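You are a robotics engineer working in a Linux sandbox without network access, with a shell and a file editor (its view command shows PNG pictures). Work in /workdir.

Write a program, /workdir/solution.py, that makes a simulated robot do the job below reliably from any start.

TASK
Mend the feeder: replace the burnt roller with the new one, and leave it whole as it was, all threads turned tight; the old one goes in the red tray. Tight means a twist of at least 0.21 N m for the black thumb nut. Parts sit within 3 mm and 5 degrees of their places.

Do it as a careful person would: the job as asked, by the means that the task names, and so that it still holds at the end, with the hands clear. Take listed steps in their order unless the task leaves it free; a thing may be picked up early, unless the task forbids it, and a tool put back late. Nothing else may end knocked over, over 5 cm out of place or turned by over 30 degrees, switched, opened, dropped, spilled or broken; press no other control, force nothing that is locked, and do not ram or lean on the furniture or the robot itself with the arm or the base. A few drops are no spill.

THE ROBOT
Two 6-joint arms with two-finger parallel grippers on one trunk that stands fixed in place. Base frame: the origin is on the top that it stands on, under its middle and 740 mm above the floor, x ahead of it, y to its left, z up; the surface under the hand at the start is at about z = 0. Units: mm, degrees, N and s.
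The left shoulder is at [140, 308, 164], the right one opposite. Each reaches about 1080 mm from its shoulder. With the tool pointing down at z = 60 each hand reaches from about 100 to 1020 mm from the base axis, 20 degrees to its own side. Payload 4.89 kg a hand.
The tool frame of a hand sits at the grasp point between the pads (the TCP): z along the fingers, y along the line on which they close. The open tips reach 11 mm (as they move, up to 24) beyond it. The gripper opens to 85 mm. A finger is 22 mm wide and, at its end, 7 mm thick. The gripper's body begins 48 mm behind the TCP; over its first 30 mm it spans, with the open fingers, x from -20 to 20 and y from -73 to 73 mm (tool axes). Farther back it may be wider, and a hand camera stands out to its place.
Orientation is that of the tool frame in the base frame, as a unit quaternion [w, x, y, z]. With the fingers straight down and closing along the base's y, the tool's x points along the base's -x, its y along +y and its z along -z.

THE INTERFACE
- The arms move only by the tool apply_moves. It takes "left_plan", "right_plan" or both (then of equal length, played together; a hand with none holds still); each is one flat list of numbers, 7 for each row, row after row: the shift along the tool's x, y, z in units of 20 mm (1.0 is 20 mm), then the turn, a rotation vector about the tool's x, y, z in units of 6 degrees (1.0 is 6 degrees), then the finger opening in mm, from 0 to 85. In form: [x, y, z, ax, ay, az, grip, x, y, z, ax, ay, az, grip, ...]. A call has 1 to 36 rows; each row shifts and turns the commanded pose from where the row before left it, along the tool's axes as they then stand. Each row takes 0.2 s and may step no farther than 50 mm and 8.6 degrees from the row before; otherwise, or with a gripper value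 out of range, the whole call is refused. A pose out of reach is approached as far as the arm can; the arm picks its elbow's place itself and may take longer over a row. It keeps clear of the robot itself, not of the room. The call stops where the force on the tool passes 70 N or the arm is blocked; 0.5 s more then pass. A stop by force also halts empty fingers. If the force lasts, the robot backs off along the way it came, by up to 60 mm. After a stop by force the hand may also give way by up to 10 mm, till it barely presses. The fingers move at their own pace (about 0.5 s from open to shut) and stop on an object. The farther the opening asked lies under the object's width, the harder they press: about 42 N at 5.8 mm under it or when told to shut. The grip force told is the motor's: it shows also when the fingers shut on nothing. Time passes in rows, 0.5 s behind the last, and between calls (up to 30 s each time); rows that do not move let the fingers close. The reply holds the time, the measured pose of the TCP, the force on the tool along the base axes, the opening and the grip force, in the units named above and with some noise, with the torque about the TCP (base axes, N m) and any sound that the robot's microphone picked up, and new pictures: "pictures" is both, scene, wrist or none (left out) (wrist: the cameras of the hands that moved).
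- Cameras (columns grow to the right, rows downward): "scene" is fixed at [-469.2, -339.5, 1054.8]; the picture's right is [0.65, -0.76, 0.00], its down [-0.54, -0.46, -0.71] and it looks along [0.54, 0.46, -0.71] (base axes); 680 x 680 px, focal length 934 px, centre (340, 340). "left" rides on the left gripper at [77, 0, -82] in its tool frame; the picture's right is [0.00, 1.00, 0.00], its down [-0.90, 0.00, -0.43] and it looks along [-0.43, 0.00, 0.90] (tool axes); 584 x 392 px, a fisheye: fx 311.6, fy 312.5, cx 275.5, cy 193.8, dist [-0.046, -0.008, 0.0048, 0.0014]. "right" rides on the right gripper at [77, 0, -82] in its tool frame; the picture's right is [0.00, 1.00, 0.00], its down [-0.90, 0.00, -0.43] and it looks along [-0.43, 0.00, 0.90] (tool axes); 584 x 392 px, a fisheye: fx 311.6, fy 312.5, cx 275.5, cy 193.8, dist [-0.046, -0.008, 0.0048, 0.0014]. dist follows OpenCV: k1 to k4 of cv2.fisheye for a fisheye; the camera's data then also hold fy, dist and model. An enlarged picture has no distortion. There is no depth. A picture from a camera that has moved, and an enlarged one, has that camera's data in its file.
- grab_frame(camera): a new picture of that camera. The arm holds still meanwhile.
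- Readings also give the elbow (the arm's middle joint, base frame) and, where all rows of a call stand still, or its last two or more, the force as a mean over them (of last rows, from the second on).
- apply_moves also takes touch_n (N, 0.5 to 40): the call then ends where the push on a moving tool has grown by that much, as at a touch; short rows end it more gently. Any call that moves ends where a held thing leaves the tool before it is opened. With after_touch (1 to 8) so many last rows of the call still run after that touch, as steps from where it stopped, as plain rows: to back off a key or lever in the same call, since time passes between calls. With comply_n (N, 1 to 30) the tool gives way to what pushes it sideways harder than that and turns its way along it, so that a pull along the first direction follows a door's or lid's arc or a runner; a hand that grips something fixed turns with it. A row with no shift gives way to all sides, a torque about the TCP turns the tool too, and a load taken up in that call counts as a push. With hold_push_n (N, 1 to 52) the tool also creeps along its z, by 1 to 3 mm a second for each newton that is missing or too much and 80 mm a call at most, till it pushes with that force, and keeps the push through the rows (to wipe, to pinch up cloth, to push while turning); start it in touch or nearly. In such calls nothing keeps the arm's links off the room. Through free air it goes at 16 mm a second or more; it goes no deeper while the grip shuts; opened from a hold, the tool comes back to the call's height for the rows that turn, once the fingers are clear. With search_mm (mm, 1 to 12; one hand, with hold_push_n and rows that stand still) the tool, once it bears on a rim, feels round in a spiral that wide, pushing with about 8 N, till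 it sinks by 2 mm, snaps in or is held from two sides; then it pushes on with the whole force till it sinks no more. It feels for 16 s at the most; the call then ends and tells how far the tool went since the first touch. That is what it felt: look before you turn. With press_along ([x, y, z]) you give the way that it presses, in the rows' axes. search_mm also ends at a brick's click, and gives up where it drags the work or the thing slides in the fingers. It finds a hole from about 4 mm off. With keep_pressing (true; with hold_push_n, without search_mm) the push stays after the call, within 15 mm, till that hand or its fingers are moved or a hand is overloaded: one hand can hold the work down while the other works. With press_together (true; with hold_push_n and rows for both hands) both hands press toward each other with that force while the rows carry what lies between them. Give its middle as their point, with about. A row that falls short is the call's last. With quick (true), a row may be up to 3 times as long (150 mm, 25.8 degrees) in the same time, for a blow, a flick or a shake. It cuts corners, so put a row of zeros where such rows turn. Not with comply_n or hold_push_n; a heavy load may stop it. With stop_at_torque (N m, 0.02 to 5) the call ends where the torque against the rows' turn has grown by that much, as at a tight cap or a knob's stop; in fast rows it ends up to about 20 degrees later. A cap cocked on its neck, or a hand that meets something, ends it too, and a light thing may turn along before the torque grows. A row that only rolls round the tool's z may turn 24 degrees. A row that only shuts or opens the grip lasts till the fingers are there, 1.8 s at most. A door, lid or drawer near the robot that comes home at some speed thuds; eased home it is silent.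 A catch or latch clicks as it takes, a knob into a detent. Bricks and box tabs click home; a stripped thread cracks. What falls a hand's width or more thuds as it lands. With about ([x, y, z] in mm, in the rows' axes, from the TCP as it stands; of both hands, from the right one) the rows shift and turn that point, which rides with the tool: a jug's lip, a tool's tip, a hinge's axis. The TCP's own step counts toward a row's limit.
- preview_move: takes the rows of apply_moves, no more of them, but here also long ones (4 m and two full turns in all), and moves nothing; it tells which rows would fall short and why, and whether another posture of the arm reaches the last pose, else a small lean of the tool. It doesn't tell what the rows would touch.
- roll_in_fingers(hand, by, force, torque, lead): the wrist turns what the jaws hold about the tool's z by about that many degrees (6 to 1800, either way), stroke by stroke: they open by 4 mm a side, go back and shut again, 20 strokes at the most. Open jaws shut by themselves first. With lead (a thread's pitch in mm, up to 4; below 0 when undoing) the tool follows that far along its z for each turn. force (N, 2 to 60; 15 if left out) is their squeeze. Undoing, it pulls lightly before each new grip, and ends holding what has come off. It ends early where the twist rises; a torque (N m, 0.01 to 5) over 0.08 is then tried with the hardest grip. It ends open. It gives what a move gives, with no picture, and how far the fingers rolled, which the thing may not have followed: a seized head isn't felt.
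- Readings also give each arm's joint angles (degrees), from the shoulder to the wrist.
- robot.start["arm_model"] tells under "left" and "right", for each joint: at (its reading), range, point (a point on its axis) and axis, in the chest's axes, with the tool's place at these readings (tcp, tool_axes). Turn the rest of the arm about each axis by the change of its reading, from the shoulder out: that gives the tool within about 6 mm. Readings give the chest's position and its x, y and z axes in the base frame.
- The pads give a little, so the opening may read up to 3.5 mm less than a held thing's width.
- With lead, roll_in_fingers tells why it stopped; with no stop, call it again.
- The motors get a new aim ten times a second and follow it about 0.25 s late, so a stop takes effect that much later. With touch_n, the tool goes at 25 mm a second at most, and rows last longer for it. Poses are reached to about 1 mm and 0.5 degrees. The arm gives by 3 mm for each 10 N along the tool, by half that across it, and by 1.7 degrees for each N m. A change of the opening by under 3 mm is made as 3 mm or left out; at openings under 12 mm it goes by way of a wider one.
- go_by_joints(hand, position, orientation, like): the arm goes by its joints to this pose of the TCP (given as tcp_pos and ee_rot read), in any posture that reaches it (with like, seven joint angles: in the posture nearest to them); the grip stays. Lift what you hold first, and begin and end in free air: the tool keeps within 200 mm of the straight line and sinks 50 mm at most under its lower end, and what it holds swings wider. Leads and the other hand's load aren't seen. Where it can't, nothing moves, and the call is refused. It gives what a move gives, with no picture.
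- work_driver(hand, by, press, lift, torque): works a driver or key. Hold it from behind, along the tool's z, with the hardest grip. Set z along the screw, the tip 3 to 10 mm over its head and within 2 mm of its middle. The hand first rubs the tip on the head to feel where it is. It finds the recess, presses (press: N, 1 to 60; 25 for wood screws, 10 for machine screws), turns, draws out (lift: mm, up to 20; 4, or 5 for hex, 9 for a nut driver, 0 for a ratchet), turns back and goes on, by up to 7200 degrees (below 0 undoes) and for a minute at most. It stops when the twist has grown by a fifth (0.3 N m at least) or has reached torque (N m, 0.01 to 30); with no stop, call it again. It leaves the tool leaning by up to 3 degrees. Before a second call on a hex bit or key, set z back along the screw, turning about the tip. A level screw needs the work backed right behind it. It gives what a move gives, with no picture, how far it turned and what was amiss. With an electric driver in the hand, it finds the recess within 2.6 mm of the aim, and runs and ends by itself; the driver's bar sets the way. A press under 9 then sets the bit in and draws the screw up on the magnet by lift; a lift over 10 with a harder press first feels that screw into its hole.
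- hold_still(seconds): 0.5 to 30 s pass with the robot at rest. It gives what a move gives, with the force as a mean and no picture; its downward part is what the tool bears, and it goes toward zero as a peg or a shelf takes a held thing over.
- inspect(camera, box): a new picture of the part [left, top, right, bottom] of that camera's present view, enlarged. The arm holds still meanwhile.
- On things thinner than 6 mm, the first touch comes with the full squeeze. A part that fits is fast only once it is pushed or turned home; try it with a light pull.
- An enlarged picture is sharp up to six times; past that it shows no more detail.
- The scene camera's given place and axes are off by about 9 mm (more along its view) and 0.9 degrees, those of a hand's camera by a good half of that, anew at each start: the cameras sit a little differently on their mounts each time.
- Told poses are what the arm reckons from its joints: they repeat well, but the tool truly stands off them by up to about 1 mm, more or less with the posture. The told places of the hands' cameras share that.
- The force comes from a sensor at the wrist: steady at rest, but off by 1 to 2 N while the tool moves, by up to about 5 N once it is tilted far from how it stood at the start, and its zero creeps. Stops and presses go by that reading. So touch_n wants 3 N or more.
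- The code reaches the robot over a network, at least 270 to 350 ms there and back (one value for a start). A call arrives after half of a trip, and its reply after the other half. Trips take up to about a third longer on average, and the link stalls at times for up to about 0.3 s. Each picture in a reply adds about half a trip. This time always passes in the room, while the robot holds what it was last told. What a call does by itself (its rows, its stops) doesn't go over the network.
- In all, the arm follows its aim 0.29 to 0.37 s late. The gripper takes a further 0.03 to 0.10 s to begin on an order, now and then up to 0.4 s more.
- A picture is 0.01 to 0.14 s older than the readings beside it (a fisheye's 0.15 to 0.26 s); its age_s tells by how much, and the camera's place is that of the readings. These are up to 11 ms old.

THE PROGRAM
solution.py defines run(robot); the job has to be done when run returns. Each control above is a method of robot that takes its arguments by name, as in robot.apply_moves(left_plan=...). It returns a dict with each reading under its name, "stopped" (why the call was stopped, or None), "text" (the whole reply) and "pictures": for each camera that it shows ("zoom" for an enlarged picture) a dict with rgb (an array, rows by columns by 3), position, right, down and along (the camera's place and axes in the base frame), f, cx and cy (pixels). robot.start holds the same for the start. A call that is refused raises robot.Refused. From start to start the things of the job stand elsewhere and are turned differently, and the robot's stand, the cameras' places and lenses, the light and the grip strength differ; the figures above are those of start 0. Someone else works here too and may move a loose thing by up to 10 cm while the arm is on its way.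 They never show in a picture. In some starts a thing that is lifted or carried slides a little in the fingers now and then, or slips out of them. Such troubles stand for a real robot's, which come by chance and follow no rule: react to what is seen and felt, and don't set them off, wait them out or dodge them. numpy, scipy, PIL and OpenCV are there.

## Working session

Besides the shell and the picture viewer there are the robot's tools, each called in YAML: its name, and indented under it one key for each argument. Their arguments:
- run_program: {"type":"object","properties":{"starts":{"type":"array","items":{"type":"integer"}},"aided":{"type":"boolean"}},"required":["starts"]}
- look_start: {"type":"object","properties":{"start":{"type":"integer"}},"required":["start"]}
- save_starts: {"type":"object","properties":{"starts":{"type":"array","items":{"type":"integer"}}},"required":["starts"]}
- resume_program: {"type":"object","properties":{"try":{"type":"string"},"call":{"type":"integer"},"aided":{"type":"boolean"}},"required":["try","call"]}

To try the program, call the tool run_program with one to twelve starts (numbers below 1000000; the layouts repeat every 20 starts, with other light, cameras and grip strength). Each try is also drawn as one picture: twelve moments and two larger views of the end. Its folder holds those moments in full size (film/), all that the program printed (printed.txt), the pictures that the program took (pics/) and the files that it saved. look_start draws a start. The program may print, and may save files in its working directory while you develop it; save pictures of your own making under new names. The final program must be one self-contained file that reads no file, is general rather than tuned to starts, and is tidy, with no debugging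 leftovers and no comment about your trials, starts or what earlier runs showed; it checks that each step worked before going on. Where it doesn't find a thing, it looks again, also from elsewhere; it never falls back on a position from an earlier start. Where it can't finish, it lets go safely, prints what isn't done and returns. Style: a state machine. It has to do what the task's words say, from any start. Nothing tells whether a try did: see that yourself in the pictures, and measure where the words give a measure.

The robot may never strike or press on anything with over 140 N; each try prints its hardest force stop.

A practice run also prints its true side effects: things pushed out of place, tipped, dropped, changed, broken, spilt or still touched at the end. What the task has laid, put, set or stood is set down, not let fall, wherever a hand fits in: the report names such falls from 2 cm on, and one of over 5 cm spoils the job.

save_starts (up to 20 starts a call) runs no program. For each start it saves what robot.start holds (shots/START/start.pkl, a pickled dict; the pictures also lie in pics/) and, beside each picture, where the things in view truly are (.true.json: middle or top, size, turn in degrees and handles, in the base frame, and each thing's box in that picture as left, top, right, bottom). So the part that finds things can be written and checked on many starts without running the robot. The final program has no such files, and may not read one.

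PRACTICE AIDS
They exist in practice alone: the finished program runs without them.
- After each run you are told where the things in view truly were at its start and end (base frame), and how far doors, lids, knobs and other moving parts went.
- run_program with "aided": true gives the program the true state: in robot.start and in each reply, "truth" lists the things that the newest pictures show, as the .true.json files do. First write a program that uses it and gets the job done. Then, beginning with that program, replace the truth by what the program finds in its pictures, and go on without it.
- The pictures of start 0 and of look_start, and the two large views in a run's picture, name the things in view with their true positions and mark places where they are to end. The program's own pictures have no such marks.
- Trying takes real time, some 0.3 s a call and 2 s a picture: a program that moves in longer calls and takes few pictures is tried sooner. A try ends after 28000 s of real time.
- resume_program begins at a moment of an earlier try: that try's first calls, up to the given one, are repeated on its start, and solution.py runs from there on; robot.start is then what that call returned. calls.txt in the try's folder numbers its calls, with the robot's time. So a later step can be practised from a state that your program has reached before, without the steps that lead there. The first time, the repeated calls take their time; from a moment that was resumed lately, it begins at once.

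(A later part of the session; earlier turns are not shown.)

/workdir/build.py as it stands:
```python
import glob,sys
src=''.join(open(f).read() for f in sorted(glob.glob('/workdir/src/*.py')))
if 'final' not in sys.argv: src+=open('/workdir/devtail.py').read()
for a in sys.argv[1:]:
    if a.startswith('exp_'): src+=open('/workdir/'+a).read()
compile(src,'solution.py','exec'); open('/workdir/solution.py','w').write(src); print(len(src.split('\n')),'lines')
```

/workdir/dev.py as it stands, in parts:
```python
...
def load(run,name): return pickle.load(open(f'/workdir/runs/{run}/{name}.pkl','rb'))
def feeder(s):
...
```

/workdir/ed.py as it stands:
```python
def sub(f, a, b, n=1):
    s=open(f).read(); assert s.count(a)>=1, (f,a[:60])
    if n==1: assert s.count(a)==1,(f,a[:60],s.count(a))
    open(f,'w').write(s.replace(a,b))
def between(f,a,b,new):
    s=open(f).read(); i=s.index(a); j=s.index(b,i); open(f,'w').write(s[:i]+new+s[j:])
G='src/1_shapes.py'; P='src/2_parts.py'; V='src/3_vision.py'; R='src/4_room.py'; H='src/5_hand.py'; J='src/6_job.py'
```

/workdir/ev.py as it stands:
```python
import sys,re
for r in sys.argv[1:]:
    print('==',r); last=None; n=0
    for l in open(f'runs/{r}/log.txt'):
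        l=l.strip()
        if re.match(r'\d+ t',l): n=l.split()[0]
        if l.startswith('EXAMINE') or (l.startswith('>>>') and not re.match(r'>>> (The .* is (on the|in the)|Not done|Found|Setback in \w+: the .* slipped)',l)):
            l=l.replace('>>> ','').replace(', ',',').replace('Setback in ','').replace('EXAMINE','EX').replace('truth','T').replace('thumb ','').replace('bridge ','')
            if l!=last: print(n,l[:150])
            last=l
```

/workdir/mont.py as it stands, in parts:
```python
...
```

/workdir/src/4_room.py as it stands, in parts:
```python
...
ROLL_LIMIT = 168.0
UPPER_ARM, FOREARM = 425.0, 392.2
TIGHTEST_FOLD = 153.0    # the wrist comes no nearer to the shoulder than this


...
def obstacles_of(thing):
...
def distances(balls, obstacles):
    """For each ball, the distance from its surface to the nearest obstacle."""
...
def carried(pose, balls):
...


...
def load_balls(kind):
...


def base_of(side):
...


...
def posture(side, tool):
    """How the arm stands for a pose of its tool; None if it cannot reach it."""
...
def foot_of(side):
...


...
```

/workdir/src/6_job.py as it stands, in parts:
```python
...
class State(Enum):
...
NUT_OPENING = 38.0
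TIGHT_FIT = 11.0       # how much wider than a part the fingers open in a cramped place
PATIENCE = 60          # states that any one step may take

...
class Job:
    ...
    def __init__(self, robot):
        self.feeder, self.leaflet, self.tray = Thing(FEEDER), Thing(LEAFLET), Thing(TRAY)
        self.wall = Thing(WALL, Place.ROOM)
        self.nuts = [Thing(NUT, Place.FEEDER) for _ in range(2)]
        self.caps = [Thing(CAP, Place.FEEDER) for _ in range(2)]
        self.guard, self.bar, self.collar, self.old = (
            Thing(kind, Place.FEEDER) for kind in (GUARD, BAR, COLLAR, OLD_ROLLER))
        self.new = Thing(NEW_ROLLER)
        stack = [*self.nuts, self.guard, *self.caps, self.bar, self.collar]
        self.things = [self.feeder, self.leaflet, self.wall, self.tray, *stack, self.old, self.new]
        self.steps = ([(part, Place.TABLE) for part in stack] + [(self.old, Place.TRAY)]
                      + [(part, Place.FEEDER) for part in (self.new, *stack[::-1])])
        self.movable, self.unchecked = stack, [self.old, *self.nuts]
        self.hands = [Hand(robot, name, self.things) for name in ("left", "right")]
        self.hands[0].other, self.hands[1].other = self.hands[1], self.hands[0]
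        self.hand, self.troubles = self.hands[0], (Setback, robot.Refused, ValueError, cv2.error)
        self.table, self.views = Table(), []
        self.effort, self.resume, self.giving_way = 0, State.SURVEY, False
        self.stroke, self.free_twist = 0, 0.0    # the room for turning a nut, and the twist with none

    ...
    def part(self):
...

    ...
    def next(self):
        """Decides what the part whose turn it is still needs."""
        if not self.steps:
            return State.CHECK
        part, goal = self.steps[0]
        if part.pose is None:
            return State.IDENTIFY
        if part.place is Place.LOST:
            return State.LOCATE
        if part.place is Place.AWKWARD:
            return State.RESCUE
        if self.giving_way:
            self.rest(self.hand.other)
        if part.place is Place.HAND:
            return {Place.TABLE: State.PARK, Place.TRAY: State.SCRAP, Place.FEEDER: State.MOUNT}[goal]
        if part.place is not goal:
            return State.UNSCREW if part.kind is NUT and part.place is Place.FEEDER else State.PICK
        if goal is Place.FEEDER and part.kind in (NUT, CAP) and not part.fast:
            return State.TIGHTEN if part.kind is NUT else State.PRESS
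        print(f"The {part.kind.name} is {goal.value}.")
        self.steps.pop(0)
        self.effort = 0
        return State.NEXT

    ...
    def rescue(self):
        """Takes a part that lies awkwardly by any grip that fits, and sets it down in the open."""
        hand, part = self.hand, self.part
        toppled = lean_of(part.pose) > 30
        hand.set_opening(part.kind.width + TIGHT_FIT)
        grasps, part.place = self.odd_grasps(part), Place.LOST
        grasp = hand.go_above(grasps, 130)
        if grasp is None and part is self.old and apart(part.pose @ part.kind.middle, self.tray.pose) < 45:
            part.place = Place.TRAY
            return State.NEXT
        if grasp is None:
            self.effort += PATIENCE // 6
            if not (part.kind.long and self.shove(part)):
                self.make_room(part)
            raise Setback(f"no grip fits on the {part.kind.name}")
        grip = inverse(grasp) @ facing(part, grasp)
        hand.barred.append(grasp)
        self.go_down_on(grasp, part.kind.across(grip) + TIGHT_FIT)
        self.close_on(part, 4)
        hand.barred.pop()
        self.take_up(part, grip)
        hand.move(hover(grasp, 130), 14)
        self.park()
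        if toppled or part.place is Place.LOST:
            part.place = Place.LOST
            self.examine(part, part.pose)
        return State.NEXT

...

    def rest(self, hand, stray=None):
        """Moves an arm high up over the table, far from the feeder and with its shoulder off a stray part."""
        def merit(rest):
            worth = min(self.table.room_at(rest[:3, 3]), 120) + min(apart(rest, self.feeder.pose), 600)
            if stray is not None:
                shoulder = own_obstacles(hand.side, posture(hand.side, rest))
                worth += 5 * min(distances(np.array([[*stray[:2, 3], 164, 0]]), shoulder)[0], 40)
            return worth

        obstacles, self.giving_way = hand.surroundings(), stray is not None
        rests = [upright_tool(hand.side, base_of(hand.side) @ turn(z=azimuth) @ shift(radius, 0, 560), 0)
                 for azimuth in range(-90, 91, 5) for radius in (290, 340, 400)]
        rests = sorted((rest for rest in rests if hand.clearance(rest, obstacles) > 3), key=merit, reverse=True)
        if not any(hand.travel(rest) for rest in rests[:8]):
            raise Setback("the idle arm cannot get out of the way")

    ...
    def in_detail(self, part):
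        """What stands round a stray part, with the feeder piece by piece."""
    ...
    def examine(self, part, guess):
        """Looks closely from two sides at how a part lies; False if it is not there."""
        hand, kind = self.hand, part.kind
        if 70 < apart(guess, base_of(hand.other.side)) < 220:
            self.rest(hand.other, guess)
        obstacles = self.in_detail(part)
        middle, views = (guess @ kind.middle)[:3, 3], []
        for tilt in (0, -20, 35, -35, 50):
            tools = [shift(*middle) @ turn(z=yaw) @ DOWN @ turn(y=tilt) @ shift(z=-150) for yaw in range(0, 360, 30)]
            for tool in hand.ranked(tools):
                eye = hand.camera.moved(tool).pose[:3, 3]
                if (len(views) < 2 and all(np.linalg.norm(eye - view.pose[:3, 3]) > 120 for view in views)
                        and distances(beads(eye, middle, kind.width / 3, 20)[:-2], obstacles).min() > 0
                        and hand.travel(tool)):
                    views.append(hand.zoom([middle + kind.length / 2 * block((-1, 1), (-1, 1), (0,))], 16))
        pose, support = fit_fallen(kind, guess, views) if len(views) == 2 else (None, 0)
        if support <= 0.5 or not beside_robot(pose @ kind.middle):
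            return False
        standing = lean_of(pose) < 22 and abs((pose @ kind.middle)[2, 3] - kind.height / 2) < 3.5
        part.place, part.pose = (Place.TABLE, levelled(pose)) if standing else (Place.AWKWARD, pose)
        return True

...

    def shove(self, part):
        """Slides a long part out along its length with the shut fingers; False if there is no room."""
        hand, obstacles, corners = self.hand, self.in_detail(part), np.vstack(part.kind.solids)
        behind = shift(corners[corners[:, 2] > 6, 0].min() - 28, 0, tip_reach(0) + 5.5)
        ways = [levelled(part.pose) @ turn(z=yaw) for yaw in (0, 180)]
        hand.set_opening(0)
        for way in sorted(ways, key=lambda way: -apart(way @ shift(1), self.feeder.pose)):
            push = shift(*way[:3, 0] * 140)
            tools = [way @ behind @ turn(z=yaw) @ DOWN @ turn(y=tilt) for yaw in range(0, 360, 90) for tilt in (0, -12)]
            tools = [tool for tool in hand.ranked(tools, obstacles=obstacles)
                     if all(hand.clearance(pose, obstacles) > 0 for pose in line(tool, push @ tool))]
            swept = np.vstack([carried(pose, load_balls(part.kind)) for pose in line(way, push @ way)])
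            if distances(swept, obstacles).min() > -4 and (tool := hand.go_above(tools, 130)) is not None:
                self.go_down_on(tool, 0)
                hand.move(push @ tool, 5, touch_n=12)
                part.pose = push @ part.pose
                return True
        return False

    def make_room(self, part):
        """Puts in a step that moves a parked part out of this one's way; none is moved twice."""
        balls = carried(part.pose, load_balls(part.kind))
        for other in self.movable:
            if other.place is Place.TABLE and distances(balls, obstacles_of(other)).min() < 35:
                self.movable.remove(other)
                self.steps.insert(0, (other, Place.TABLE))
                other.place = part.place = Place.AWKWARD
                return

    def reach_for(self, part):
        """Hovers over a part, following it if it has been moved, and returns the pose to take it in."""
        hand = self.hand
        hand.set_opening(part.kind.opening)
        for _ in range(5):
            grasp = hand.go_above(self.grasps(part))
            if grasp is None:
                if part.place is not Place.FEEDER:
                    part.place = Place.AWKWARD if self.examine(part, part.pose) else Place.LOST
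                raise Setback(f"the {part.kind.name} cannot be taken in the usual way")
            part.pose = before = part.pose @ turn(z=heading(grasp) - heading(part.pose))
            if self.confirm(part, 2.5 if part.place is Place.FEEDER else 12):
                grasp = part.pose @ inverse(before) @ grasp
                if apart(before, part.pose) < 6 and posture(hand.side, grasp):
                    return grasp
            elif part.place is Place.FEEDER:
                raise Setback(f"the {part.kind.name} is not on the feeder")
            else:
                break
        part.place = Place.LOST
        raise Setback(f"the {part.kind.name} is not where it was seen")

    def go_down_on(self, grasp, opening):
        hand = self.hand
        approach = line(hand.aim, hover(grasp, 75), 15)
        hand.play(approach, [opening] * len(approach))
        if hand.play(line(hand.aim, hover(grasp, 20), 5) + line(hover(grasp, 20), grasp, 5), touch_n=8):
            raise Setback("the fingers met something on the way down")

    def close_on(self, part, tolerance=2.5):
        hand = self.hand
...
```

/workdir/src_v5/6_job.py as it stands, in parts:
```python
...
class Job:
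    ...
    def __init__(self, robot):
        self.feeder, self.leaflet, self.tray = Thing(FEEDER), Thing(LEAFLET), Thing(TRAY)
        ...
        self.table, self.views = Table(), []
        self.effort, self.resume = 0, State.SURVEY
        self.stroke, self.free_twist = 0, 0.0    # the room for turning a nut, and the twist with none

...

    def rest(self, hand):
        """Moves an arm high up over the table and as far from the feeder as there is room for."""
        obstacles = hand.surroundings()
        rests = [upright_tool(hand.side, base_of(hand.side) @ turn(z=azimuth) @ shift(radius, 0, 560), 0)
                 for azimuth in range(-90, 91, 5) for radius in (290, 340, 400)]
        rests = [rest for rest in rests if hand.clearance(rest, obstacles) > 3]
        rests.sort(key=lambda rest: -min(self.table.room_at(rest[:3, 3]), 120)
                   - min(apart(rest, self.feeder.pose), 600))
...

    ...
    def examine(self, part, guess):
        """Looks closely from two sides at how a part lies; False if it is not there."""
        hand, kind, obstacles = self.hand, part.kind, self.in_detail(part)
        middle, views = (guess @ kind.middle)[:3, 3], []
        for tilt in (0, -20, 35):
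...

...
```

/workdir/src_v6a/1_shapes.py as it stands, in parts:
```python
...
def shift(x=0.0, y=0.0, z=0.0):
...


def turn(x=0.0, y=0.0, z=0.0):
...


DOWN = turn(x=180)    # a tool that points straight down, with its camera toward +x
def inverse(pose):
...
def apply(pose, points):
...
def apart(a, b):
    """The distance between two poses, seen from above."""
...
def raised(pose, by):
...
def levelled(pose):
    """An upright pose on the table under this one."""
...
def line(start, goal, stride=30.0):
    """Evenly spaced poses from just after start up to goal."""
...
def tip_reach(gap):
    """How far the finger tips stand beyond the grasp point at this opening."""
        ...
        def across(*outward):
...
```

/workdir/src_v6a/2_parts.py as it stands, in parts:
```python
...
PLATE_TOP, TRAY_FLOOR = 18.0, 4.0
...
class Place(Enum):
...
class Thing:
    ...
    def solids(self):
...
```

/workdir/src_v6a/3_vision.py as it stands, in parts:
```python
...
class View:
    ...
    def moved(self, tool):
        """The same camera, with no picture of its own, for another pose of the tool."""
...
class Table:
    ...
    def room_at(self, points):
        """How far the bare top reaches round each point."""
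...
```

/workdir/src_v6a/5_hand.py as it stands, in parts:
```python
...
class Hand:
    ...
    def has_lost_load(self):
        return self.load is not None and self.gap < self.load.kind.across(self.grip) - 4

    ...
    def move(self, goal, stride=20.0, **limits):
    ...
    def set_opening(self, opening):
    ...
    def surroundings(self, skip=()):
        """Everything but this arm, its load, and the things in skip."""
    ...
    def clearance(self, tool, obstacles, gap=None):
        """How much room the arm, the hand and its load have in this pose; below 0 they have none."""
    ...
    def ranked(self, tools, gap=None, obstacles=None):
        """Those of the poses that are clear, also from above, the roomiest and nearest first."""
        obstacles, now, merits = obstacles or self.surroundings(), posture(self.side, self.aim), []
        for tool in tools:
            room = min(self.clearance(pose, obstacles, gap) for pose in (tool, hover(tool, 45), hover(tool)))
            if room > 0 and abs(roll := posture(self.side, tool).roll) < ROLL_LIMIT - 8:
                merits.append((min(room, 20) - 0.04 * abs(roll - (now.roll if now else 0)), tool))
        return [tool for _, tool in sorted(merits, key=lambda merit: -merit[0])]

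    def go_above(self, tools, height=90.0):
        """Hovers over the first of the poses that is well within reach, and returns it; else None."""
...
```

```bash
cd /workdir; python3 ev.py 031_start729 031_start723 031_start728 031_start731 031_start734| cut -c1-150; grep -n "tray" runs/031_start729/log.txt | cut -c1-150 | head; grep -vE "PREVIEW|FIT" runs/031_start729/log.txt | sed -n '/^5[0-9] t/,$p' | cut -c1-150 | sed -n '1,75p' | awk '{print $1,$2,$3,$4,$5,$6,$7,$8,$9,$11,$12,$13}' | cut -c1-120
```

```text
== 031_start729
63 NOROLL nut plate
70 RESULT ok nut plate
95 ROLL new roller tray 82
110 EX new roller [204,-17,23] True AWKWARD [205,-16,21] 89 T [([205,-16,21],90)]
134 EX new roller [-131,121,24] True TABLE [-131,123,24] 0 T [([-130,122,24],0)]
134 RESULT ok new roller tray
141 NEXT: the nut is no longer between the fingers.
143 RESULT ok nut plate
== 031_start723
77 ROLL nut trunk 324
86 EX nut [177,-92,9] True AWKWARD [172,-90,15] 83 T [([172,-90,15],90),([92,1,100],0)]
88 RESCUE: no grip fits on the nut.
104 EX nut [175,-90,12] True AWKWARD [173,-90,18] 107 T [([172,-90,15],90),([92,1,100],0)]
106 RESCUE: no grip fits on the nut.
122 EX nut [177,-89,9] True AWKWARD [172,-90,16] 86 T [([172,-90,15],90),([92,1,100],0)]
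124 RESCUE: no grip fits on the nut.
140 EX nut [175,-91,12] True AWKWARD [175,-89,18] 164 T [([172,-90,15],90),([92,1,100],0)]
142 RESCUE: no grip fits on the nut.
143 RESULT FAILED nut trunk
152 NOROLL new roller other
159 RESULT ok new roller other
== 031_start728
77 ROLL nut tray 75
92 EX nut [99,-75,12] True AWKWARD [98,-76,17] 115 T [([99,-74,14],90),([93,0,100],0)]
94 RESCUE: no grip fits on the nut.
110 EX nut [100,-80,12] True AWKWARD [98,-77,14] 100 T [([99,-74,14],90),([93,0,100],0)]
112 RESCUE: no grip fits on the nut.
122 EX nut [99,-79,9] True AWKWARD [99,-76,13] 87 T [([99,-74,14],90),([93,0,100],0)]
124 RESCUE: no grip fits on the nut.
134 EX nut [100,-79,9] True AWKWARD [99,-77,18] 166 T [([99,-74,14],90),([93,0,100],0)]
136 RESCUE: no grip fits on the nut.
137 RESULT FAILED nut tray
146 NOROLL new roller plate
153 RESULT ok new roller plate
== 031_start731
60 EX nut [-73,-130,9] True TABLE [-72,-130,9] 0 T [([-71,-131,9],0),([93,-2,100],0)]
60 NEXT: the nut cannot be taken in the usual way.
77 RESULT ok nut tray
101 ROLL new roller plate 75
116 EX new roller [10,-77,23] True AWKWARD [9,-76,22] 89 T [([10,-77,22],90)]
137 EX new roller [-88,150,24] True AWKWARD [-89,150,21] 89 T [([-88,148,22],90)]
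159 EX new roller [-90,150,24] True TABLE [-89,151,24] 0 T [([-88,150,24],0)]
159 RESULT ok new roller plate
166 EX nut [-72,-129,9] True TABLE [-72,-130,9] 0 T [([-70,-130,9],0),([93,-2,100],0)]
166 NEXT: the nut cannot be taken in the usual way.
183 RESULT ok nut tray
== 031_start734
60 EX nut [10,107,9] True TABLE [10,107,9] 0 T [([9,107,9],0),([91,-1,100],0)]
60 NEXT: the nut cannot be taken in the usual way.
77 RESULT ok nut tray
87 NOROLL new roller plate
94 RESULT ok new roller plate
101 EX nut [10,107,9] True TABLE [10,107,9] 0 T [([9,107,9],0),([91,-1,100],0)]
101 NEXT: the nut cannot be taken in the usual way.
118 RESULT ok nut tray
76:>>> ROLL new roller tray 82
108:>>> RESULT ok new roller tray
50 t145 set_down<park r20 [320.4, -120.0, 32.6] y-29.7 l0.1 [0.8, -0.4, -0.2]
51 t147 set_down<park r19 [320.6, -119.9, 27.1] y-29.7 l0.1 [0.9, -0.6, 0.2]
52 t149 set_down<park r1 [320.6, -119.9, 27.1] y-29.7 l0.1 [0.7, -0.66, -0.09]
53 t151 set_down<park r7 [320.2, -120.3, 116.8] y-29.7 l0.2 [0.5, -0.6, -0.7]
>>> The thumb nut is on the table.    
55 t154 reach_for<pick r1 [320.0, -120.3, 116.9] y-29.7 l0.1 [0.47, -0.43, -0.58]
57 t157 reach_for<pick r10 [367.2, -150.2, 102.2] y-32.3 l40.1 [1.98, 0.41, -0.06]
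59 t160 go_down_on<pick r1 [359.1, -145.2, 90.2] y-32.8 l40.2 [2.3, 0.0, -0.3]
60 t164 go_down_on<pick r16 [329.4, -125.7, 28.3] y-32.8 l40.2 [2.0, 0.1, -0.2]
62 t166 close_on<pick r1 [329.4, -125.8, 28.5] y-32.8 l40.1 [2.17, -0.4, 0.24]
63 t168 take_up<pick r6 [351.6, -139.5, 79.6] y-32.9 l40.1 [1.9, -0.1, -0.9]
>>> NOROLL thumb nut plate       
65 t171 park<_roll r6 [359.5, -159.2, 102.3] y-44.3 l40.0 [2.27, 0.2, -0.74]
67 t177 set_down<park r19 [328.0, -127.3, 34.5] y-44.9 l40.1 [2.7, 0.1, -0.4]
68 t180 set_down<park r19 [328.4, -127.7, 28.5] y-44.9 l40.1 [2.7, -0.1, 0.3]
69 t181 set_down<park r1 [328.3, -127.6, 28.4] y-44.9 l40.1 [2.68, -0.08, -0.05]
70 t183 set_down<park r7 [359.9, -159.7, 102.4] y-44.9 l40.0 [2.0, -0.2, -1.1]
>>> The thumb nut is on the table.    
>>> RESULT ok thumb nut plate      
72 t186 reach_for<pick r1 [360.0, -159.6, 102.5] y-44.9 l40.1 [2.51, -0.14, -0.81]
74 t194 reach_for<pick r31 [-58.4, -264.7, 120.8] y-178.0 l39.9 [0.62, 1.58, 0.74]
76 t196 go_down_on<pick r2 [-48.0, -263.4, 108.3] y-177.9 l39.9 [0.9, 1.4, 0.9]
77 t200 go_down_on<pick r15 [-13.1, -262.1, 46.5] y-178.0 l39.9 [0.9, 1.8, 1.3]
79 t203 close_on<pick r1 [-13.5, -262.2, 46.7] y-178.0 l39.9 [0.35, 1.02, 2.05]
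80 t205 take_up<pick r6 [-38.9, -263.1, 97.1] y-177.9 l39.9 [0.6, 1.6, -0.5]
82 t214 _roll<_roll_next r36 [462.3, -344.7, 96.8] y144.3 l49.7 [2.6, 0.5, -1.2]
83 t216 _roll<_roll_next r2 [462.0, -344.6, 96.7] y144.2 l50.1 [2.66, 0.47, -1.32]
84 t220 set_down<_roll r19 [418.3, -313.0, 38.3] y144.2 l50.1 [2.6, 0.1, -1.0]
85 t223 set_down<_roll r19 [418.2, -313.3, 33.3] y144.2 l50.1 [2.2, 0.7, -0.4]
86 t224 set_down<_roll r1 [418.3, -313.3, 33.3] y144.2 l50.1 [2.33, 0.7, -0.61]
87 t227 set_down<_roll r7 [462.0, -345.0, 97.4] y144.1 l50.0 [3.0, 0.5, -0.9]
88 t228 _roll<_roll_next r1 [462.1, -345.0, 97.3] y143.8 l49.7 [2.41, 0.35, -0.74]
90 t232 _roll<_roll_next r11 [425.4, -264.1, 119.7] y143.9 l0.1 [0.51, -0.41, -0.57]
91 t233 go_down_on<_roll r2 [425.8, -265.2, 104.0] y143.9 l0.1 [0.6, -0.4, -0.2]
92 t237 go_down_on<_roll r15 [425.9, -265.2, 29.0] y143.9 l0.2 [0.0, -0.5, -0.2]
93 t239 _roll<_roll_next r3 [387.0, -318.5, 28.6] y143.9 l0.3 [0.1, -0.4, -0.5]
94 t241 _roll<_roll_next r6 [386.3, -318.5, 149.2] y144.0 l0.1 [0.4, -0.6, -0.8]
95 t245 _roll<_roll_next r15 [386.3, -318.5, 148.8] y143.9 l0.1 [0.44, -0.59, -0.77]
>>> ROLL new roller tray 82      
96 t247 locate r1 [386.3, -318.5, 148.8] y143.9 l0.1 [0.48, -0.64, -0.72]
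98 t250 wide_views<track_down r10 [384.2, -353.2, 316.9] y135.1 l15.1 [0.82, -0.59, -0.36]
101 t255 wide_views<track_down r9 [467.1, -267.7, 317.7] y135.1 l15.1 [1.27, -0.58, -0.5]
104 t260 wide_views<track_down r14 [286.2, -443.4, 317.8] y89.9 l14.9 [1.68, -0.53, 0.15]
107 t266 examine<_log_examine r11 [358.5, -352.7, 172.9] y119.9 l0.1 [1.0, -0.75, -0.45]
110 t272 examine<_log_examine r20 [358.6, -352.7, 172.5] y-119.7 l0.1 [0.6, -0.82, -0.66]
EXAMINE new roller [204, -17, 23] True AWKWARD [205, 21] 89 truth
>>> Found the new roller lying awkwardly.     
112 t278 rescue r1 [358.6, -352.7, 172.4] y-119.7 l0.1 [0.51, -0.91, -0.75]
114 t283 rescue r18 [438.1, -411.1, 120.5] y143.6 l49.9 [2.54, 0.4, -0.51]
115 t285 go_down_on<rescue r4 [404.3, -386.1, 84.3] y143.6 l49.9 [2.6, 0.1, -0.5]
116 t289 go_down_on<rescue r15 [370.9, -360.2, 29.3] y143.6 l49.9 [2.1, 0.2, -0.2]
117 t295 close_on<rescue r1 [371.0, -361.0, 30.3] y143.8 l49.9 [1.85, -0.19, 2.04]
118 t297 take_up<rescue r6 [395.2, -379.2, 74.4] y143.6 l49.9 [2.3, 0.2, -2.8]
119 t299 rescue r5 [438.2, -410.8, 119.9] y143.6 l49.9 [2.6, 0.6, -2.8]
121 t305 park<rescue r21 [223.7, -23.9, 111.4] y135.2 l38.6 [-1.2, 1.17, 0.01]
123 t311 set_down<park r19 [254.8, -55.2, 43.0] y135.2 l38.6 [-1.1, 1.2, 0.8]
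124 t314 set_down<park r18 [254.6, -54.8, 35.2] y135.2 l38.6 [-1.1, 1.7, 0.2]
>>> Setback in RESCUE: the new roller slipped out the fingers. 
125 t321 recover r30 [197.0, 2.0, 157.1] y135.2 l38.7 [-0.9, 1.0, -1.3]
126 t322 locate r1 [197.2, 2.0, 156.9] y135.2 l38.7 [-0.79, 1.06, -0.4]
128 t327 wide_views<track_down r13 [260.4, -78.3, 318.8] y89.8 l15.0 [1.28, -0.59, -0.05]
131 t331 examine<_log_examine r10 [217.8, -19.0, 174.1] y120.0 l0.1 [0.76, 0.05, -0.35]
134 t337 examine<_log_examine r20 [217.6, -19.0, 173.7] y-120.3 l0.3 [0.73, -0.53, 0.04]
EXAMINE new roller [-131, 121, 24] True TABLE [-131, 24] 0 truth
>>> Found the new roller on the table.    
>>> The new roller is on the table.    
>>> RESULT ok new roller tray      
136 t344 reach_for<pick r1 [218.0, -20.2, 173.6] y-119.7 l0.3 [0.51, -0.76, 0.06]
138 t348 reach_for<pick r16 [360.4, -159.7, 101.7] y-45.1 l39.8 [2.39, -0.18, -0.47]
140 t351 go_down_on<pick r1 [354.3, -152.8, 90.4] y-43.8 l40.0 [2.7, -0.1, -0.4]
141 t355 go_down_on<pick r16 [328.6, -127.9, 28.5] y-43.8 l40.0 [2.6, 0.1, -0.5]
>>> Setback in NEXT: the thumb nut is no between the fingers.
143 t363 recover r31 [391.9, -188.4, 153.0] y-43.9 l40.0 [2.5, -0.3, -0.5]
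>>> The thumb nut is on the table.    
>>> RESULT ok thumb nut plate      
```

```bash
cd /workdir; ls runs/031_start729/film runs/031_start729/pics | tr '\n' ' ' | cut -c1-1500; grep -E "^(11[4-9]|12[0-5]) " runs/031_start729/log.txt | cut -c1-170; grep -E "FIT.*roller" runs/031_start729/log.txt | cut -c1-170
```

```text
runs/031_start729/film: 00_0s.png 01_21s.png 02_39s.png 03_60s.png 04_87s.png 05_118s.png 06_154s.png 07_187s.png 08_227s.png 09_265s.png 10_321s.png 11_363s.png  runs/031_start729/pics: 000_left.json 000_left.png 000_right.json 000_right.png 000_scene.json 000_scene.png 006_left.json 006_left.png 010_right.json 010_right.png 017_right.json 017_right.png 018_zoom.json 018_zoom.png 022_right.json 022_right.png 023_zoom.json 023_zoom.png 027_right.json 027_right.png 028_zoom.json 028_zoom.png 032_right.json 032_right.png 033_zoom.json 033_zoom.png 037_zoom.json 037_zoom.png 066_right.json 066_right.png 072_zoom.json 072_zoom.png 077_zoom.json 077_zoom.png 081_zoom.json 081_zoom.png 086_right.json 086_right.png 092_zoom.json 092_zoom.png 097_zoom.json 097_zoom.png 101_zoom.json 101_zoom.png 125_right.json 125_right.png 129_right.json 129_right.png 132_right.json 132_right.png 136_zoom.json 136_zoom.png 139_zoom.json 139_zoom.png 152_right.json 152_right.png 160_right.json 160_right.png 163_zoom.json 163_zoom.png 166_zoom.json 166_zoom.png 171_zoom.json 171_zoom.png 174_zoom.json 174_zoom.png 
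114 t283 rescue r18 [438.1, -411.1, 120.5] y143.6 l49.9 F [2.54, 0.4, -0.51] T [-0.01, 0.25, 0.23] g 54.1 0.0  
115 t285 go_down_on<rescue r4 [404.3, -386.1, 84.3] y143.6 l49.9 F [2.6, 0.1, -0.5] T [-0.02, 0.23, 0.23] g 54.1 0.0  
116 t289 go_down_on<rescue r15 [370.9, -360.2, 29.3] y143.6 l49.9 F [2.1, 0.2, -0.2] T [-0.04, 0.15, 0.2] g 54.1 0.0 {'touch_n': 8} 
117 t295 close_on<rescue r1 [371.0, -361.0, 30.3] y143.8 l49.9 F [1.85, -0.19, 2.04] T [0.03, 0.21, 0.28] g 44.4 32.5  
118 t297 take_up<rescue r6 [395.2, -379.2, 74.4] y143.6 l49.9 F [2.3, 0.2, -2.8] T [0.02, 0.17, 0.21] g 44.4 32.4  
119 t299 rescue r5 [438.2, -410.8, 119.9] y143.6 l49.9 F [2.6, 0.6, -2.8] T [-0.02, 0.19, 0.25] g 44.4 32.3  
121 t305 park<rescue r21 [223.7, -23.9, 111.4] y135.2 l38.6 F [-1.2, 1.17, 0.01] T [-0.06, 0.0, -0.08] g 39.6 32.5  
123 t311 set_down<park r19 [254.8, -55.2, 43.0] y135.2 l38.6 F [-1.1, 1.2, 0.8] T [-0.08, -0.01, -0.06] g 39.6 33.0 {'touch_n': 6} 
124 t314 set_down<park r18 [254.6, -54.8, 35.2] y135.2 l38.6 F [-1.1, 1.7, 0.2] T [-0.15, -0.02, -0.1] g 35.5 32.9 {'touch_n': 4} stopped in row 11 (right hand): touch
125 t321 recover r30 [197.0, 2.0, 157.1] y135.2 l38.7 F [-0.9, 1.0, -1.3] T [-0.07, -0.03, -0.06] g 35.2 32.5 {'touch_n': 30} 
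   FIT f008_reach_for_roller sup 0.98 step [-0.26, -1.08, 0.0, 0.0, 0.0, -0.0] at [-3.0, -261.9, 0.0] -177.9 [([-1.0, -263.0, 24.0], 3.0, 0)]
   FIT f009_is_still_there_roller sup 0.96 step [-0.25, -0.31, 0.0, 0.0, 0.0, 0.01] at [-2.7, -261.6, 0.0] -177.9 [([-1.0, -263.0, 24.0], 3.0, 0)]
   FIT f010_fallen_roller sup 0.75 step [-17.68, 14.23, 22.05, 104.78, -35.23, 107.68] at [341.0, -338.3, 20.8] 162.9 [([360.0, -353.0, 21.0], 53.0, 90)]
   FIT f011_fallen_roller sup 0.75 step [-17.68, 14.23, 22.05, 104.78, -35.23, 107.68] at [341.0, -338.3, 20.8] 162.9 [([360.0, -353.0, 21.0], 53.0, 90)]
   FIT f012_fallen_roller sup 1.00 step [-1.03, -1.28, 0.42, 0.0, 0.0, 0.0] at [219.0, -17.9, 0.4] 179.4 [([219.0, -19.0, 24.0], 119.0, 0)]
   FIT f013_fallen_roller sup 1.00 step [-1.03, -1.28, 0.42, 0.0, 0.0, 0.0] at [219.0, -17.9, 0.4] 179.4 [([219.0, -19.0, 24.0], 119.0, 0)]
```

```bash
cd /workdir; python3 mont.py 4 380 runs/031_start729/pics/139_zoom.png runs/031_start729/film/09_265s.png runs/031_start729/film/10_321s.png runs/031_start729/pics/152_right.png
```

```text
(no output)
```

View /workdir/v/a.png

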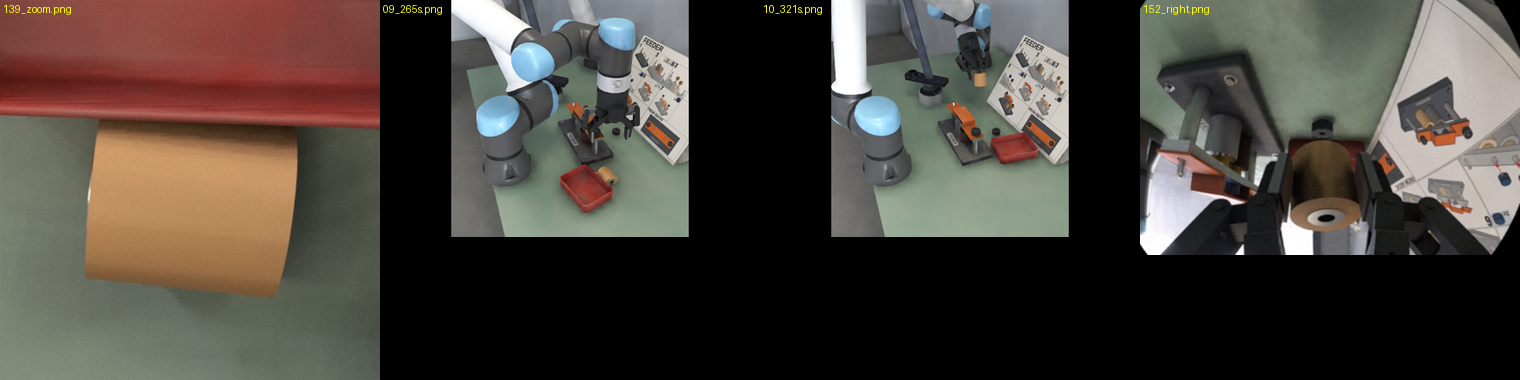

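```bash
cd /workdir; cat t35.py; sed -n 1,60p mock.py; python3 ev.py 031_start738 | tail -12 | cut -c1-140
```

```text
from t30 import *
def nviews(J,part):
    hand=J.hand; n=[]
    def travel(t): hand.aim=hand.pose=t; return True
    hand.travel=travel; hand.zoom=lambda *a:(n.append(180-m.lean_of(hand.pose)),hand.camera.moved(hand.pose))[1]
    m.fit_fallen=lambda *a:(None,0); J.examine(part,m.levelled(part.pose@part.kind.middle)@m.shift(z=4)); return np.int32(np.round(n)).tolist()
for k in (617,604,602,613,600,618):
    J,F=job(k); o=J.hand.other; loc=m.apply(m.inverse(F),J.table.cells); J.table.bare=(abs(loc[...,0])<750)&(loc[...,1]>-340)&(loc[...,1]<520)
    def travel(g,o=o): o.aim=g; return True
    o.travel=travel; part=J.nuts[0]; print(k,np.int32(F[:2,3]))
    for nm,b,r in(('other',m.base_of(o.side),91),('own',m.base_of(-o.side),91),('trunk',np.eye(4),71)):
        out=[]; J.rest(o); a0=np.degrees(np.arctan2(*(F[:2,3]-b[:2,3])[::-1]))
        for a in a0+np.array([-30,0,30]):
            p=m.apply(b@m.turn(z=a),(r,0,0)); lay(J,part,p,a+90); out.append(f"{nviews(J,part)} {tell(J,part)[:15]}")
        print('  ',nm,' | '.join(out))
from dev import *
import time,sys
m=module()
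TRAYS={4:(270,-355,-70),7:(400,-470,-45),15:(150,-130,-70),16:(150,-110,-70),18:(215,-305,-50),19:(270,-300,-80)}
class Fake:
    class Refused(Exception): pass
    def __init__(s,k):
        s.start=pickle.load(open(f'shots/{k}/start.pkl','rb')); s.st=dict(s.start); s.t=0; s.job=None; s.P={}
        for h in('left','right'):
            w,x,y,z=s.st[h+'_ee_rot']; T=m.shift(*s.st[h+'_tcp_pos']); T[:3,:3]=m.Rotation.from_quat([x,y,z,w]).as_matrix(); s.P[h]=T
    def preview_move(s,**k): return {'text':'every row is in reach'}
    def apply_moves(s,**k):
        h='left' if 'left_plan' in k else 'right'; rows=np.array(k[h+'_plan']).reshape(-1,7); T=s.P[h]; assert len(rows)<=36
        who=[f.f_code.co_name for f in frames()]; stop=None
        for r in rows:
            assert np.linalg.norm(r[:3])*20<=50 and (np.linalg.norm(r[3:6])*6<=8.6 or (abs(r[5])*6<=24 and np.abs(r[[0,1,3,4]]).max()<1e-3)),(r,who)
            T=m.nudged(T,r[:6]*[20,20,20,6,6,6]); st=m.posture(1 if h=='left' else -1,T); assert st,(T,who); b=m.carried(m.inverse(s.F),m.arm_balls(st)); s.far=max(s.far,(b[:,1]+b[:,3]).max())
        if k.get('touch_n')==4: T=m.raised(T,5); stop='touch'
        if 'thread_on' in who and k.get('touch_n') in(5,7): T=m.raised(T,4); stop='touch'
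        if k.get('touch_n')==33: T=m.raised(T,22); stop='touch'
        s.P[h]=T; s.t+=1+.2*len(rows); q=m.Rotation.from_matrix(T[:3,:3]).as_quat(); g=rows[-1,6]
        if s.job.steps and g==0: g=s.job.part.kind.width
        s.st.update({h+'_tcp_pos':list(T[:3,3]),h+'_ee_rot':[q[3],*q[:3]],h+'_finger_gap':g,'stopped':stop,h+'_torque':[0,0,.4 if 'stop_at_torque' in k and T[2,3]<118.6 else 0]})
        return s.st
def frames():
    f=sys._getframe()
    while f: yield f; f=f.f_back
def test(k):
    R=Fake(k); J=m.Job(R); R.job=J; T=truth(k); c,y=feeder(k); said=[]
    m.print=lambda *a: said.append(' '.join(map(str,a)))
    P=lambda t:m.shift(*t['centre'][:2])@m.turn(z=t['yaw'])
    F=m.shift(*c)@m.turn(z=y); tray=P(T['red tray']) if 'red tray' in T else m.shift(*TRAYS[k][:2])@m.turn(z=TRAYS[k][2])
    R.F=F; R.far=0; loc=m.apply(m.inverse(F),J.table.cells); bare=(abs(loc[...,0])<700)&(loc[...,1]>-330)&(loc[...,1]<300)
    for b in((0,0,90),(60,420,110),(60,-420,110)): bare&=np.hypot(J.table.cells[...,0]-b[0],J.table.cells[...,1]-b[1])>b[2]
    J.table.bare=bare
    m.find=lambda *a:[(1,m.raised(F,88))]; m.find_leaflet=lambda *a:P(T['leaflet']); m.fit=lambda kind,pose,*a:(pose,1)
    J.look_round=lambda h:J.views.append(0); J.confirm=J.sits_on_pins=lambda *a:True; J.is_still_there=lambda *a:True; J.has_slid=lambda *a:False; J.looks_bare=lambda *a:True; m.Hand.zoom=lambda *a:None
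    def spot(t,v): t.pose=tray if t is J.tray else P(T['new roller']); return True
    J.spot=spot
    def ident():
        J.old.pose=J.old.home=F@m.shift(22.25,0,18); J.collar.pose=J.collar.home=m.raised(J.old.pose,48); return m.State.NEXT
    J.identify=ident; parks=[]; sd=J.set_down
    def set_down(tool,place): parks.append(f"{J.hand.load.kind.name.split()[-1]}{np.int32(m.apply(m.inverse(F),tool[:3,3])[:2]).tolist()}"+(f'tilt{180-m.lean_of(tool):.0f}' if m.lean_of(tool)<178 else '')); sd(tool,place)
    J.set_down=set_down
    t=time.time(); J.run()
    print(k,f'{R.t:.0f}s cpu {time.time()-t:.0f}s',f'wall {m.apply(m.inverse(F),J.wall.pose[:3,3])[1]:.0f} arm {R.far:.0f} rest {np.int32(J.hand.other.aim[:2,3])}',' '.join(parks).replace(', ',','),[s for s in said if not s.startswith('The') or 'grip' in s][:4],sep=" ")
for k in (map(int,sys.argv[1:]) if len(sys.argv)>1 else range(20)): test(k)
428 EX nut [-345,-78,14] False LOST [-207,-216,9] 0 T [([-530,162,15],90),([91,1,100],0)]
431 EX nut [-531,168,14] False LOST [-207,-216,9] 0 T [([-530,162,15],90),([91,1,100],0)]
431 LOCATE: the nut is nowhere to be seen.
447 EX nut [-312,-55,12] False LOST [-207,-216,9] 0 T [([-530,162,15],90),([91,1,100],0)]
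453 EX nut [-304,-7,12] False LOST [-207,-216,9] 0 T [([-530,162,15],90),([91,1,100],0)]
459 EX nut [-278,-44,12] False LOST [-207,-216,9] 0 T [([-530,162,15],90),([91,1,100],0)]
462 EX nut [-276,-2,12] False LOST [-207,-216,9] 0 T [([-530,162,15],90),([91,1,100],0)]
468 EX nut [-278,-32,14] False LOST [-207,-216,9] 0 T [([-530,162,15],90),([91,1,100],0)]
474 EX nut [-332,-29,14] False LOST [-207,-216,9] 0 T [([-530,162,15],90),([91,1,100],0)]
474 EX nut [-265,32,14] False LOST [-207,-216,9] 0 T [([-530,162,15],90),([91,1,100],0)]
474 LOCATE: the nut is nowhere to be seen.
474 RESULT FAILED nut other
```

```bash
cd /workdir; cat > /tmp/e.py <<'EOF'
import sys; sys.path.insert(0,'/workdir')
from ed import *
sub(H, "self.gap < self.load.kind.across(self.grip) - 4", "self.gap < self.load.kind.across(self.grip) / 2")
sub(H, '''        """Those of the poses that are clear, also from above, the roomiest and nearest first."""
''', '''        """Those of the poses that are clear, also from above and to close in, the roomiest and nearest first."""
''')
sub(H, '''            if room > 0 and abs(roll := posture(self.side, tool).roll) < ROLL_LIMIT - 8:
''', '''            if room > 0 and gap:
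                room = min(room, self.clearance(tool, obstacles, gap - TIGHT_FIT))
            if room > 0 and abs(roll := posture(self.side, tool).roll) < ROLL_LIMIT - 8:
''')
sub(J, "TIGHT_FIT = 11.0       # how much wider than a part the fingers open in a cramped place\n", "")
sub(R, "TIGHTEST_FOLD = 153.0    # the wrist comes no nearer to the shoulder than this\n",
       "TIGHTEST_FOLD = 153.0    # the wrist comes no nearer to the shoulder than this\n"
       "TIGHT_FIT = 11.0         # how much wider than a part the fingers open in a cramped place\n")
# the idle arm stays where it rests
sub(J, "self.effort, self.resume, self.giving_way = 0, State.SURVEY, False", "self.effort, self.resume = 0, State.SURVEY")
sub(J, '''        if self.giving_way:
            self.rest(self.hand.other)
''', '')
between(J, "    def rest(self, hand, stray=None):", "        rests = [upright_tool", '''    def rest(self, hand):
        """Moves an arm high up over the table, far from the feeder."""
        def merit(rest):
            return min(self.table.room_at(rest[:3, 3]), 120) + min(apart(rest, self.feeder.pose), 600)

        obstacles = hand.surroundings()
''')
sub(J, '''        hand, kind = self.hand, part.kind
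        if 70 < apart(guess, base_of(hand.other.side)) < 220:
            self.rest(hand.other, guess)
        obstacles = self.in_detail(part)
''', '''        hand, kind, obstacles = self.hand, part.kind, self.in_detail(part)
''')
sub(J, '''            if not (part.kind.long and self.shove(part)):
                self.make_room(part)
''', '''            if not self.make_room(part):
                self.shove(part)
''')
between(J, "    def shove(self, part):", "    def reach_for(self, part):", '''    def make_room(self, part):
        """Puts in a step that moves a parked part out of this one's way, if there is one not yet moved."""
        balls = carried(part.pose, load_balls(part.kind))
        for other in self.movable:
            if other.place is Place.TABLE and distances(balls, obstacles_of(other)).min() < 35:
                self.movable.remove(other)
                self.steps.insert(0, (other, Place.TABLE))
                other.place = part.place = Place.AWKWARD
                return True
        return False

    def shove(self, part):
        """Slides a low-lying part out into the open with the shut fingers, if there is room for that."""
        def merit(way):
            end = way @ shift(length)
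            return (min(distances(carried(end @ inverse(way), balls), obstacles).min(), 60)
                    + min(self.table.room_at(end[:3, 3]), 60))

        hand, kind = self.hand, part.kind
        obstacles = self.in_detail(part) + [foot_of(hand.side)]
        corners, balls = np.vstack(part.solids()), carried(part.pose, load_balls(kind))
        floor = PLATE_TOP if corners[:, 2].min() > PLATE_TOP - 6 else 0.0
        length = 140 if kind.long else 90
        middle = raised(levelled(part.pose @ kind.middle), floor)
        ways = [middle @ turn(z=yaw) for yaw in range(0, 360, 180 if kind.long else 15)]
        hand.set_opening(0)
        for way in sorted(ways, key=merit, reverse=True) if corners[:, 2].min() < PLATE_TOP + 6 else ():
            local, push = apply(inverse(way), corners), shift(*way[:3, 0] * length)
            behind = way @ shift(local[local[:, 2] > 6, 0].min() - 22, 0, tip_reach(0) + 5.5)
            tools = [behind @ turn(z=yaw) @ DOWN @ turn(y=tilt) for yaw in range(0, 360, 45) for tilt in (0, -12, 12)]
            tools = [tool for tool in hand.ranked(tools, obstacles=obstacles)
                     if all(hand.clearance(pose, obstacles) > 0 for pose in line(tool, push @ tool))]
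            swept = np.vstack([carried(pose @ inverse(way), balls) for pose in line(way, push @ way, 15)])
            if distances(swept, obstacles).min() > min(0, distances(balls, obstacles).min()) - 4 and (
                    tool := hand.go_above(tools[:4], 130)) is not None:
                self.go_down_on(tool, 0)
                hand.move(push @ tool, 5, touch_n=12)
                part.pose = push @ part.pose
                return

''')
EOF
python3 /tmp/e.py; python3 build.py final; cat t30.py | head -40; cat dev.py | head -30
```

```text
1864 lines
from dev import *
import itertools,sys
m=module()
def job(k):
    c,y=feeder(k); F=m.shift(*c)@m.turn(z=y); T=truth(k)
    class R:
        Refused=Exception; start=pickle.load(open(f'shots/{k%20}/start.pkl','rb'))
    J=m.Job(R); J.place_feeder(m.raised(F,88)); J.hand=J.hands[0 if c[1]>0 else 1]
    P=lambda t:m.shift(*t['centre'][:2])@m.turn(z=t['yaw'])
    J.leaflet.pose=P(T['leaflet']); J.wall.pose=F@m.shift(y=450)
    if 'red tray' in T: J.tray.pose=P(T['red tray'])
    o=J.hand.other; o.aim=m.upright_tool(o.side,m.base_of(o.side)@m.turn(z=20*o.side)@m.shift(340,0,560),0)
    J.hand.aim=m.upright_tool(J.hand.side,m.raised(F,250),0)
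    return J,F
def lay(J,part,p,axis):
    part.place=m.Place.AWKWARD; part.pose=m.shift(*p[:2],part.kind.width/2)@m.turn(z=axis)@m.turn(y=90)@m.turn(z=37)@m.inverse(part.kind.middle)
def tell(J,part):
    G=J.odd_grasps(part); out=[]
    for g in G[:2]:
        grip=m.inverse(g)@m.facing(part,g); r=m.resting_pose(part.kind,grip)
        out.append(f"{'END' if m.by_its_ends(grip) else 'dia'} tilt{180-m.lean_of(g):.0f} rest{m.lean_of(r):.0f} tool{180-m.lean_of(r@m.inverse(grip)):.0f}")
    return f'{len(G)} {out}'
if __name__=='__main__':
    J,F=job(617); part=J.nuts[0]
    for az in(-60,-30,0,30,60,90):
        o=J.hand.other; o.aim=m.upright_tool(1,m.base_of(1)@m.turn(z=az)@m.shift(340,0,560),0)
        lay(J,part,(128,359),48); print('617 az',az,tell(J,part))
    for k,nm,uv in((420,'collar',(26,67)),(428,'collar',(24,-197)),(439,'old',(33,-254)),(404,'nut',(-106,-219)),(420,'nut',(26,70)),(420,'old',(26,77)),(420,'cap',(26,66)),(420,'cap',(26,150))):
        J,F=job(k); part={'collar':J.collar,'old':J.old,'nut':J.nuts[0],'cap':J.caps[0]}[nm]; p=m.apply(F,(*uv,0))
        b=min([m.base_of(1)[:2,3],m.base_of(-1)[:2,3],np.zeros(2)],key=lambda b:np.linalg.norm(b-p[:2])); d=p[:2]-b
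        axis=m.heading(F) if uv[1]>0 else np.degrees(np.arctan2(d[1],d[0]))+90
        lay(J,part,p,axis); print(k,nm,np.int32(p),f'base dist {np.linalg.norm(d):.0f}',tell(J,part))
import pickle,json,numpy as np,cv2,glob,re
from t_top import proj
def truth(s):
    T={}
    for c in ['scene','left','right']:
        for t in json.load(open(f'/workdir/shots/{s%20}/pics/000_{c}.true.json'))['things']: T[t['name']]=t
    return T
def load(run,name): return pickle.load(open(f'/workdir/runs/{run}/{name}.pkl','rb'))
def feeder(s):
    g=truth(s)['orange guard']; c=np.array(g['centre'][:2]); y=g['yaw']
    if y==-45:
        u=np.array([1,-1])/2**.5; v=np.array([1,1])/2**.5; c=u*round(c@u,-1)+v*round(c@v,-1)
    return c,y
def Rz(a):
    a=np.radians(a); return np.array([[np.cos(a),-np.sin(a),0],[np.sin(a),np.cos(a),0],[0,0,1]])
STARTS=[0,1,2,4,5,7,9,11,14,16,17,18]
def grid(tiles,cols,out='/workdir/v/a.png'):
    h=max(t.shape[0] for t in tiles); w=max(t.shape[1] for t in tiles)
    im=np.zeros((h*((len(tiles)+cols-1)//cols),w*cols,3),np.uint8)
    for i,t in enumerate(tiles):
        if t.ndim==2: t=np.repeat(t[...,None],3,2)
        im[i//cols*h:i//cols*h+t.shape[0],i%cols*w:i%cols*w+t.shape[1]]=t
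    cv2.imwrite(out,im[...,::-1])
import types
def module(files=None):
    src=''.join(open(f).read() for f in (files or sorted(glob.glob('/workdir/src/*.py'))))
    m=types.ModuleType('fd'); import sys; sys.modules['fd']=m; exec(compile(src,'fd','exec'),m.__dict__); return m
def mkview(m,d,lens,h):
    st=d['state']; q=st[h+'_ee_rot']; T=m.shift(*st[h+'_tcp_pos']); T[:3,:3]=m.Rotation.from_quat([*q[1:],q[0]]).as_matrix()
    return m.View(d['pic'],lens,T,st[h+'_finger_gap'])
```

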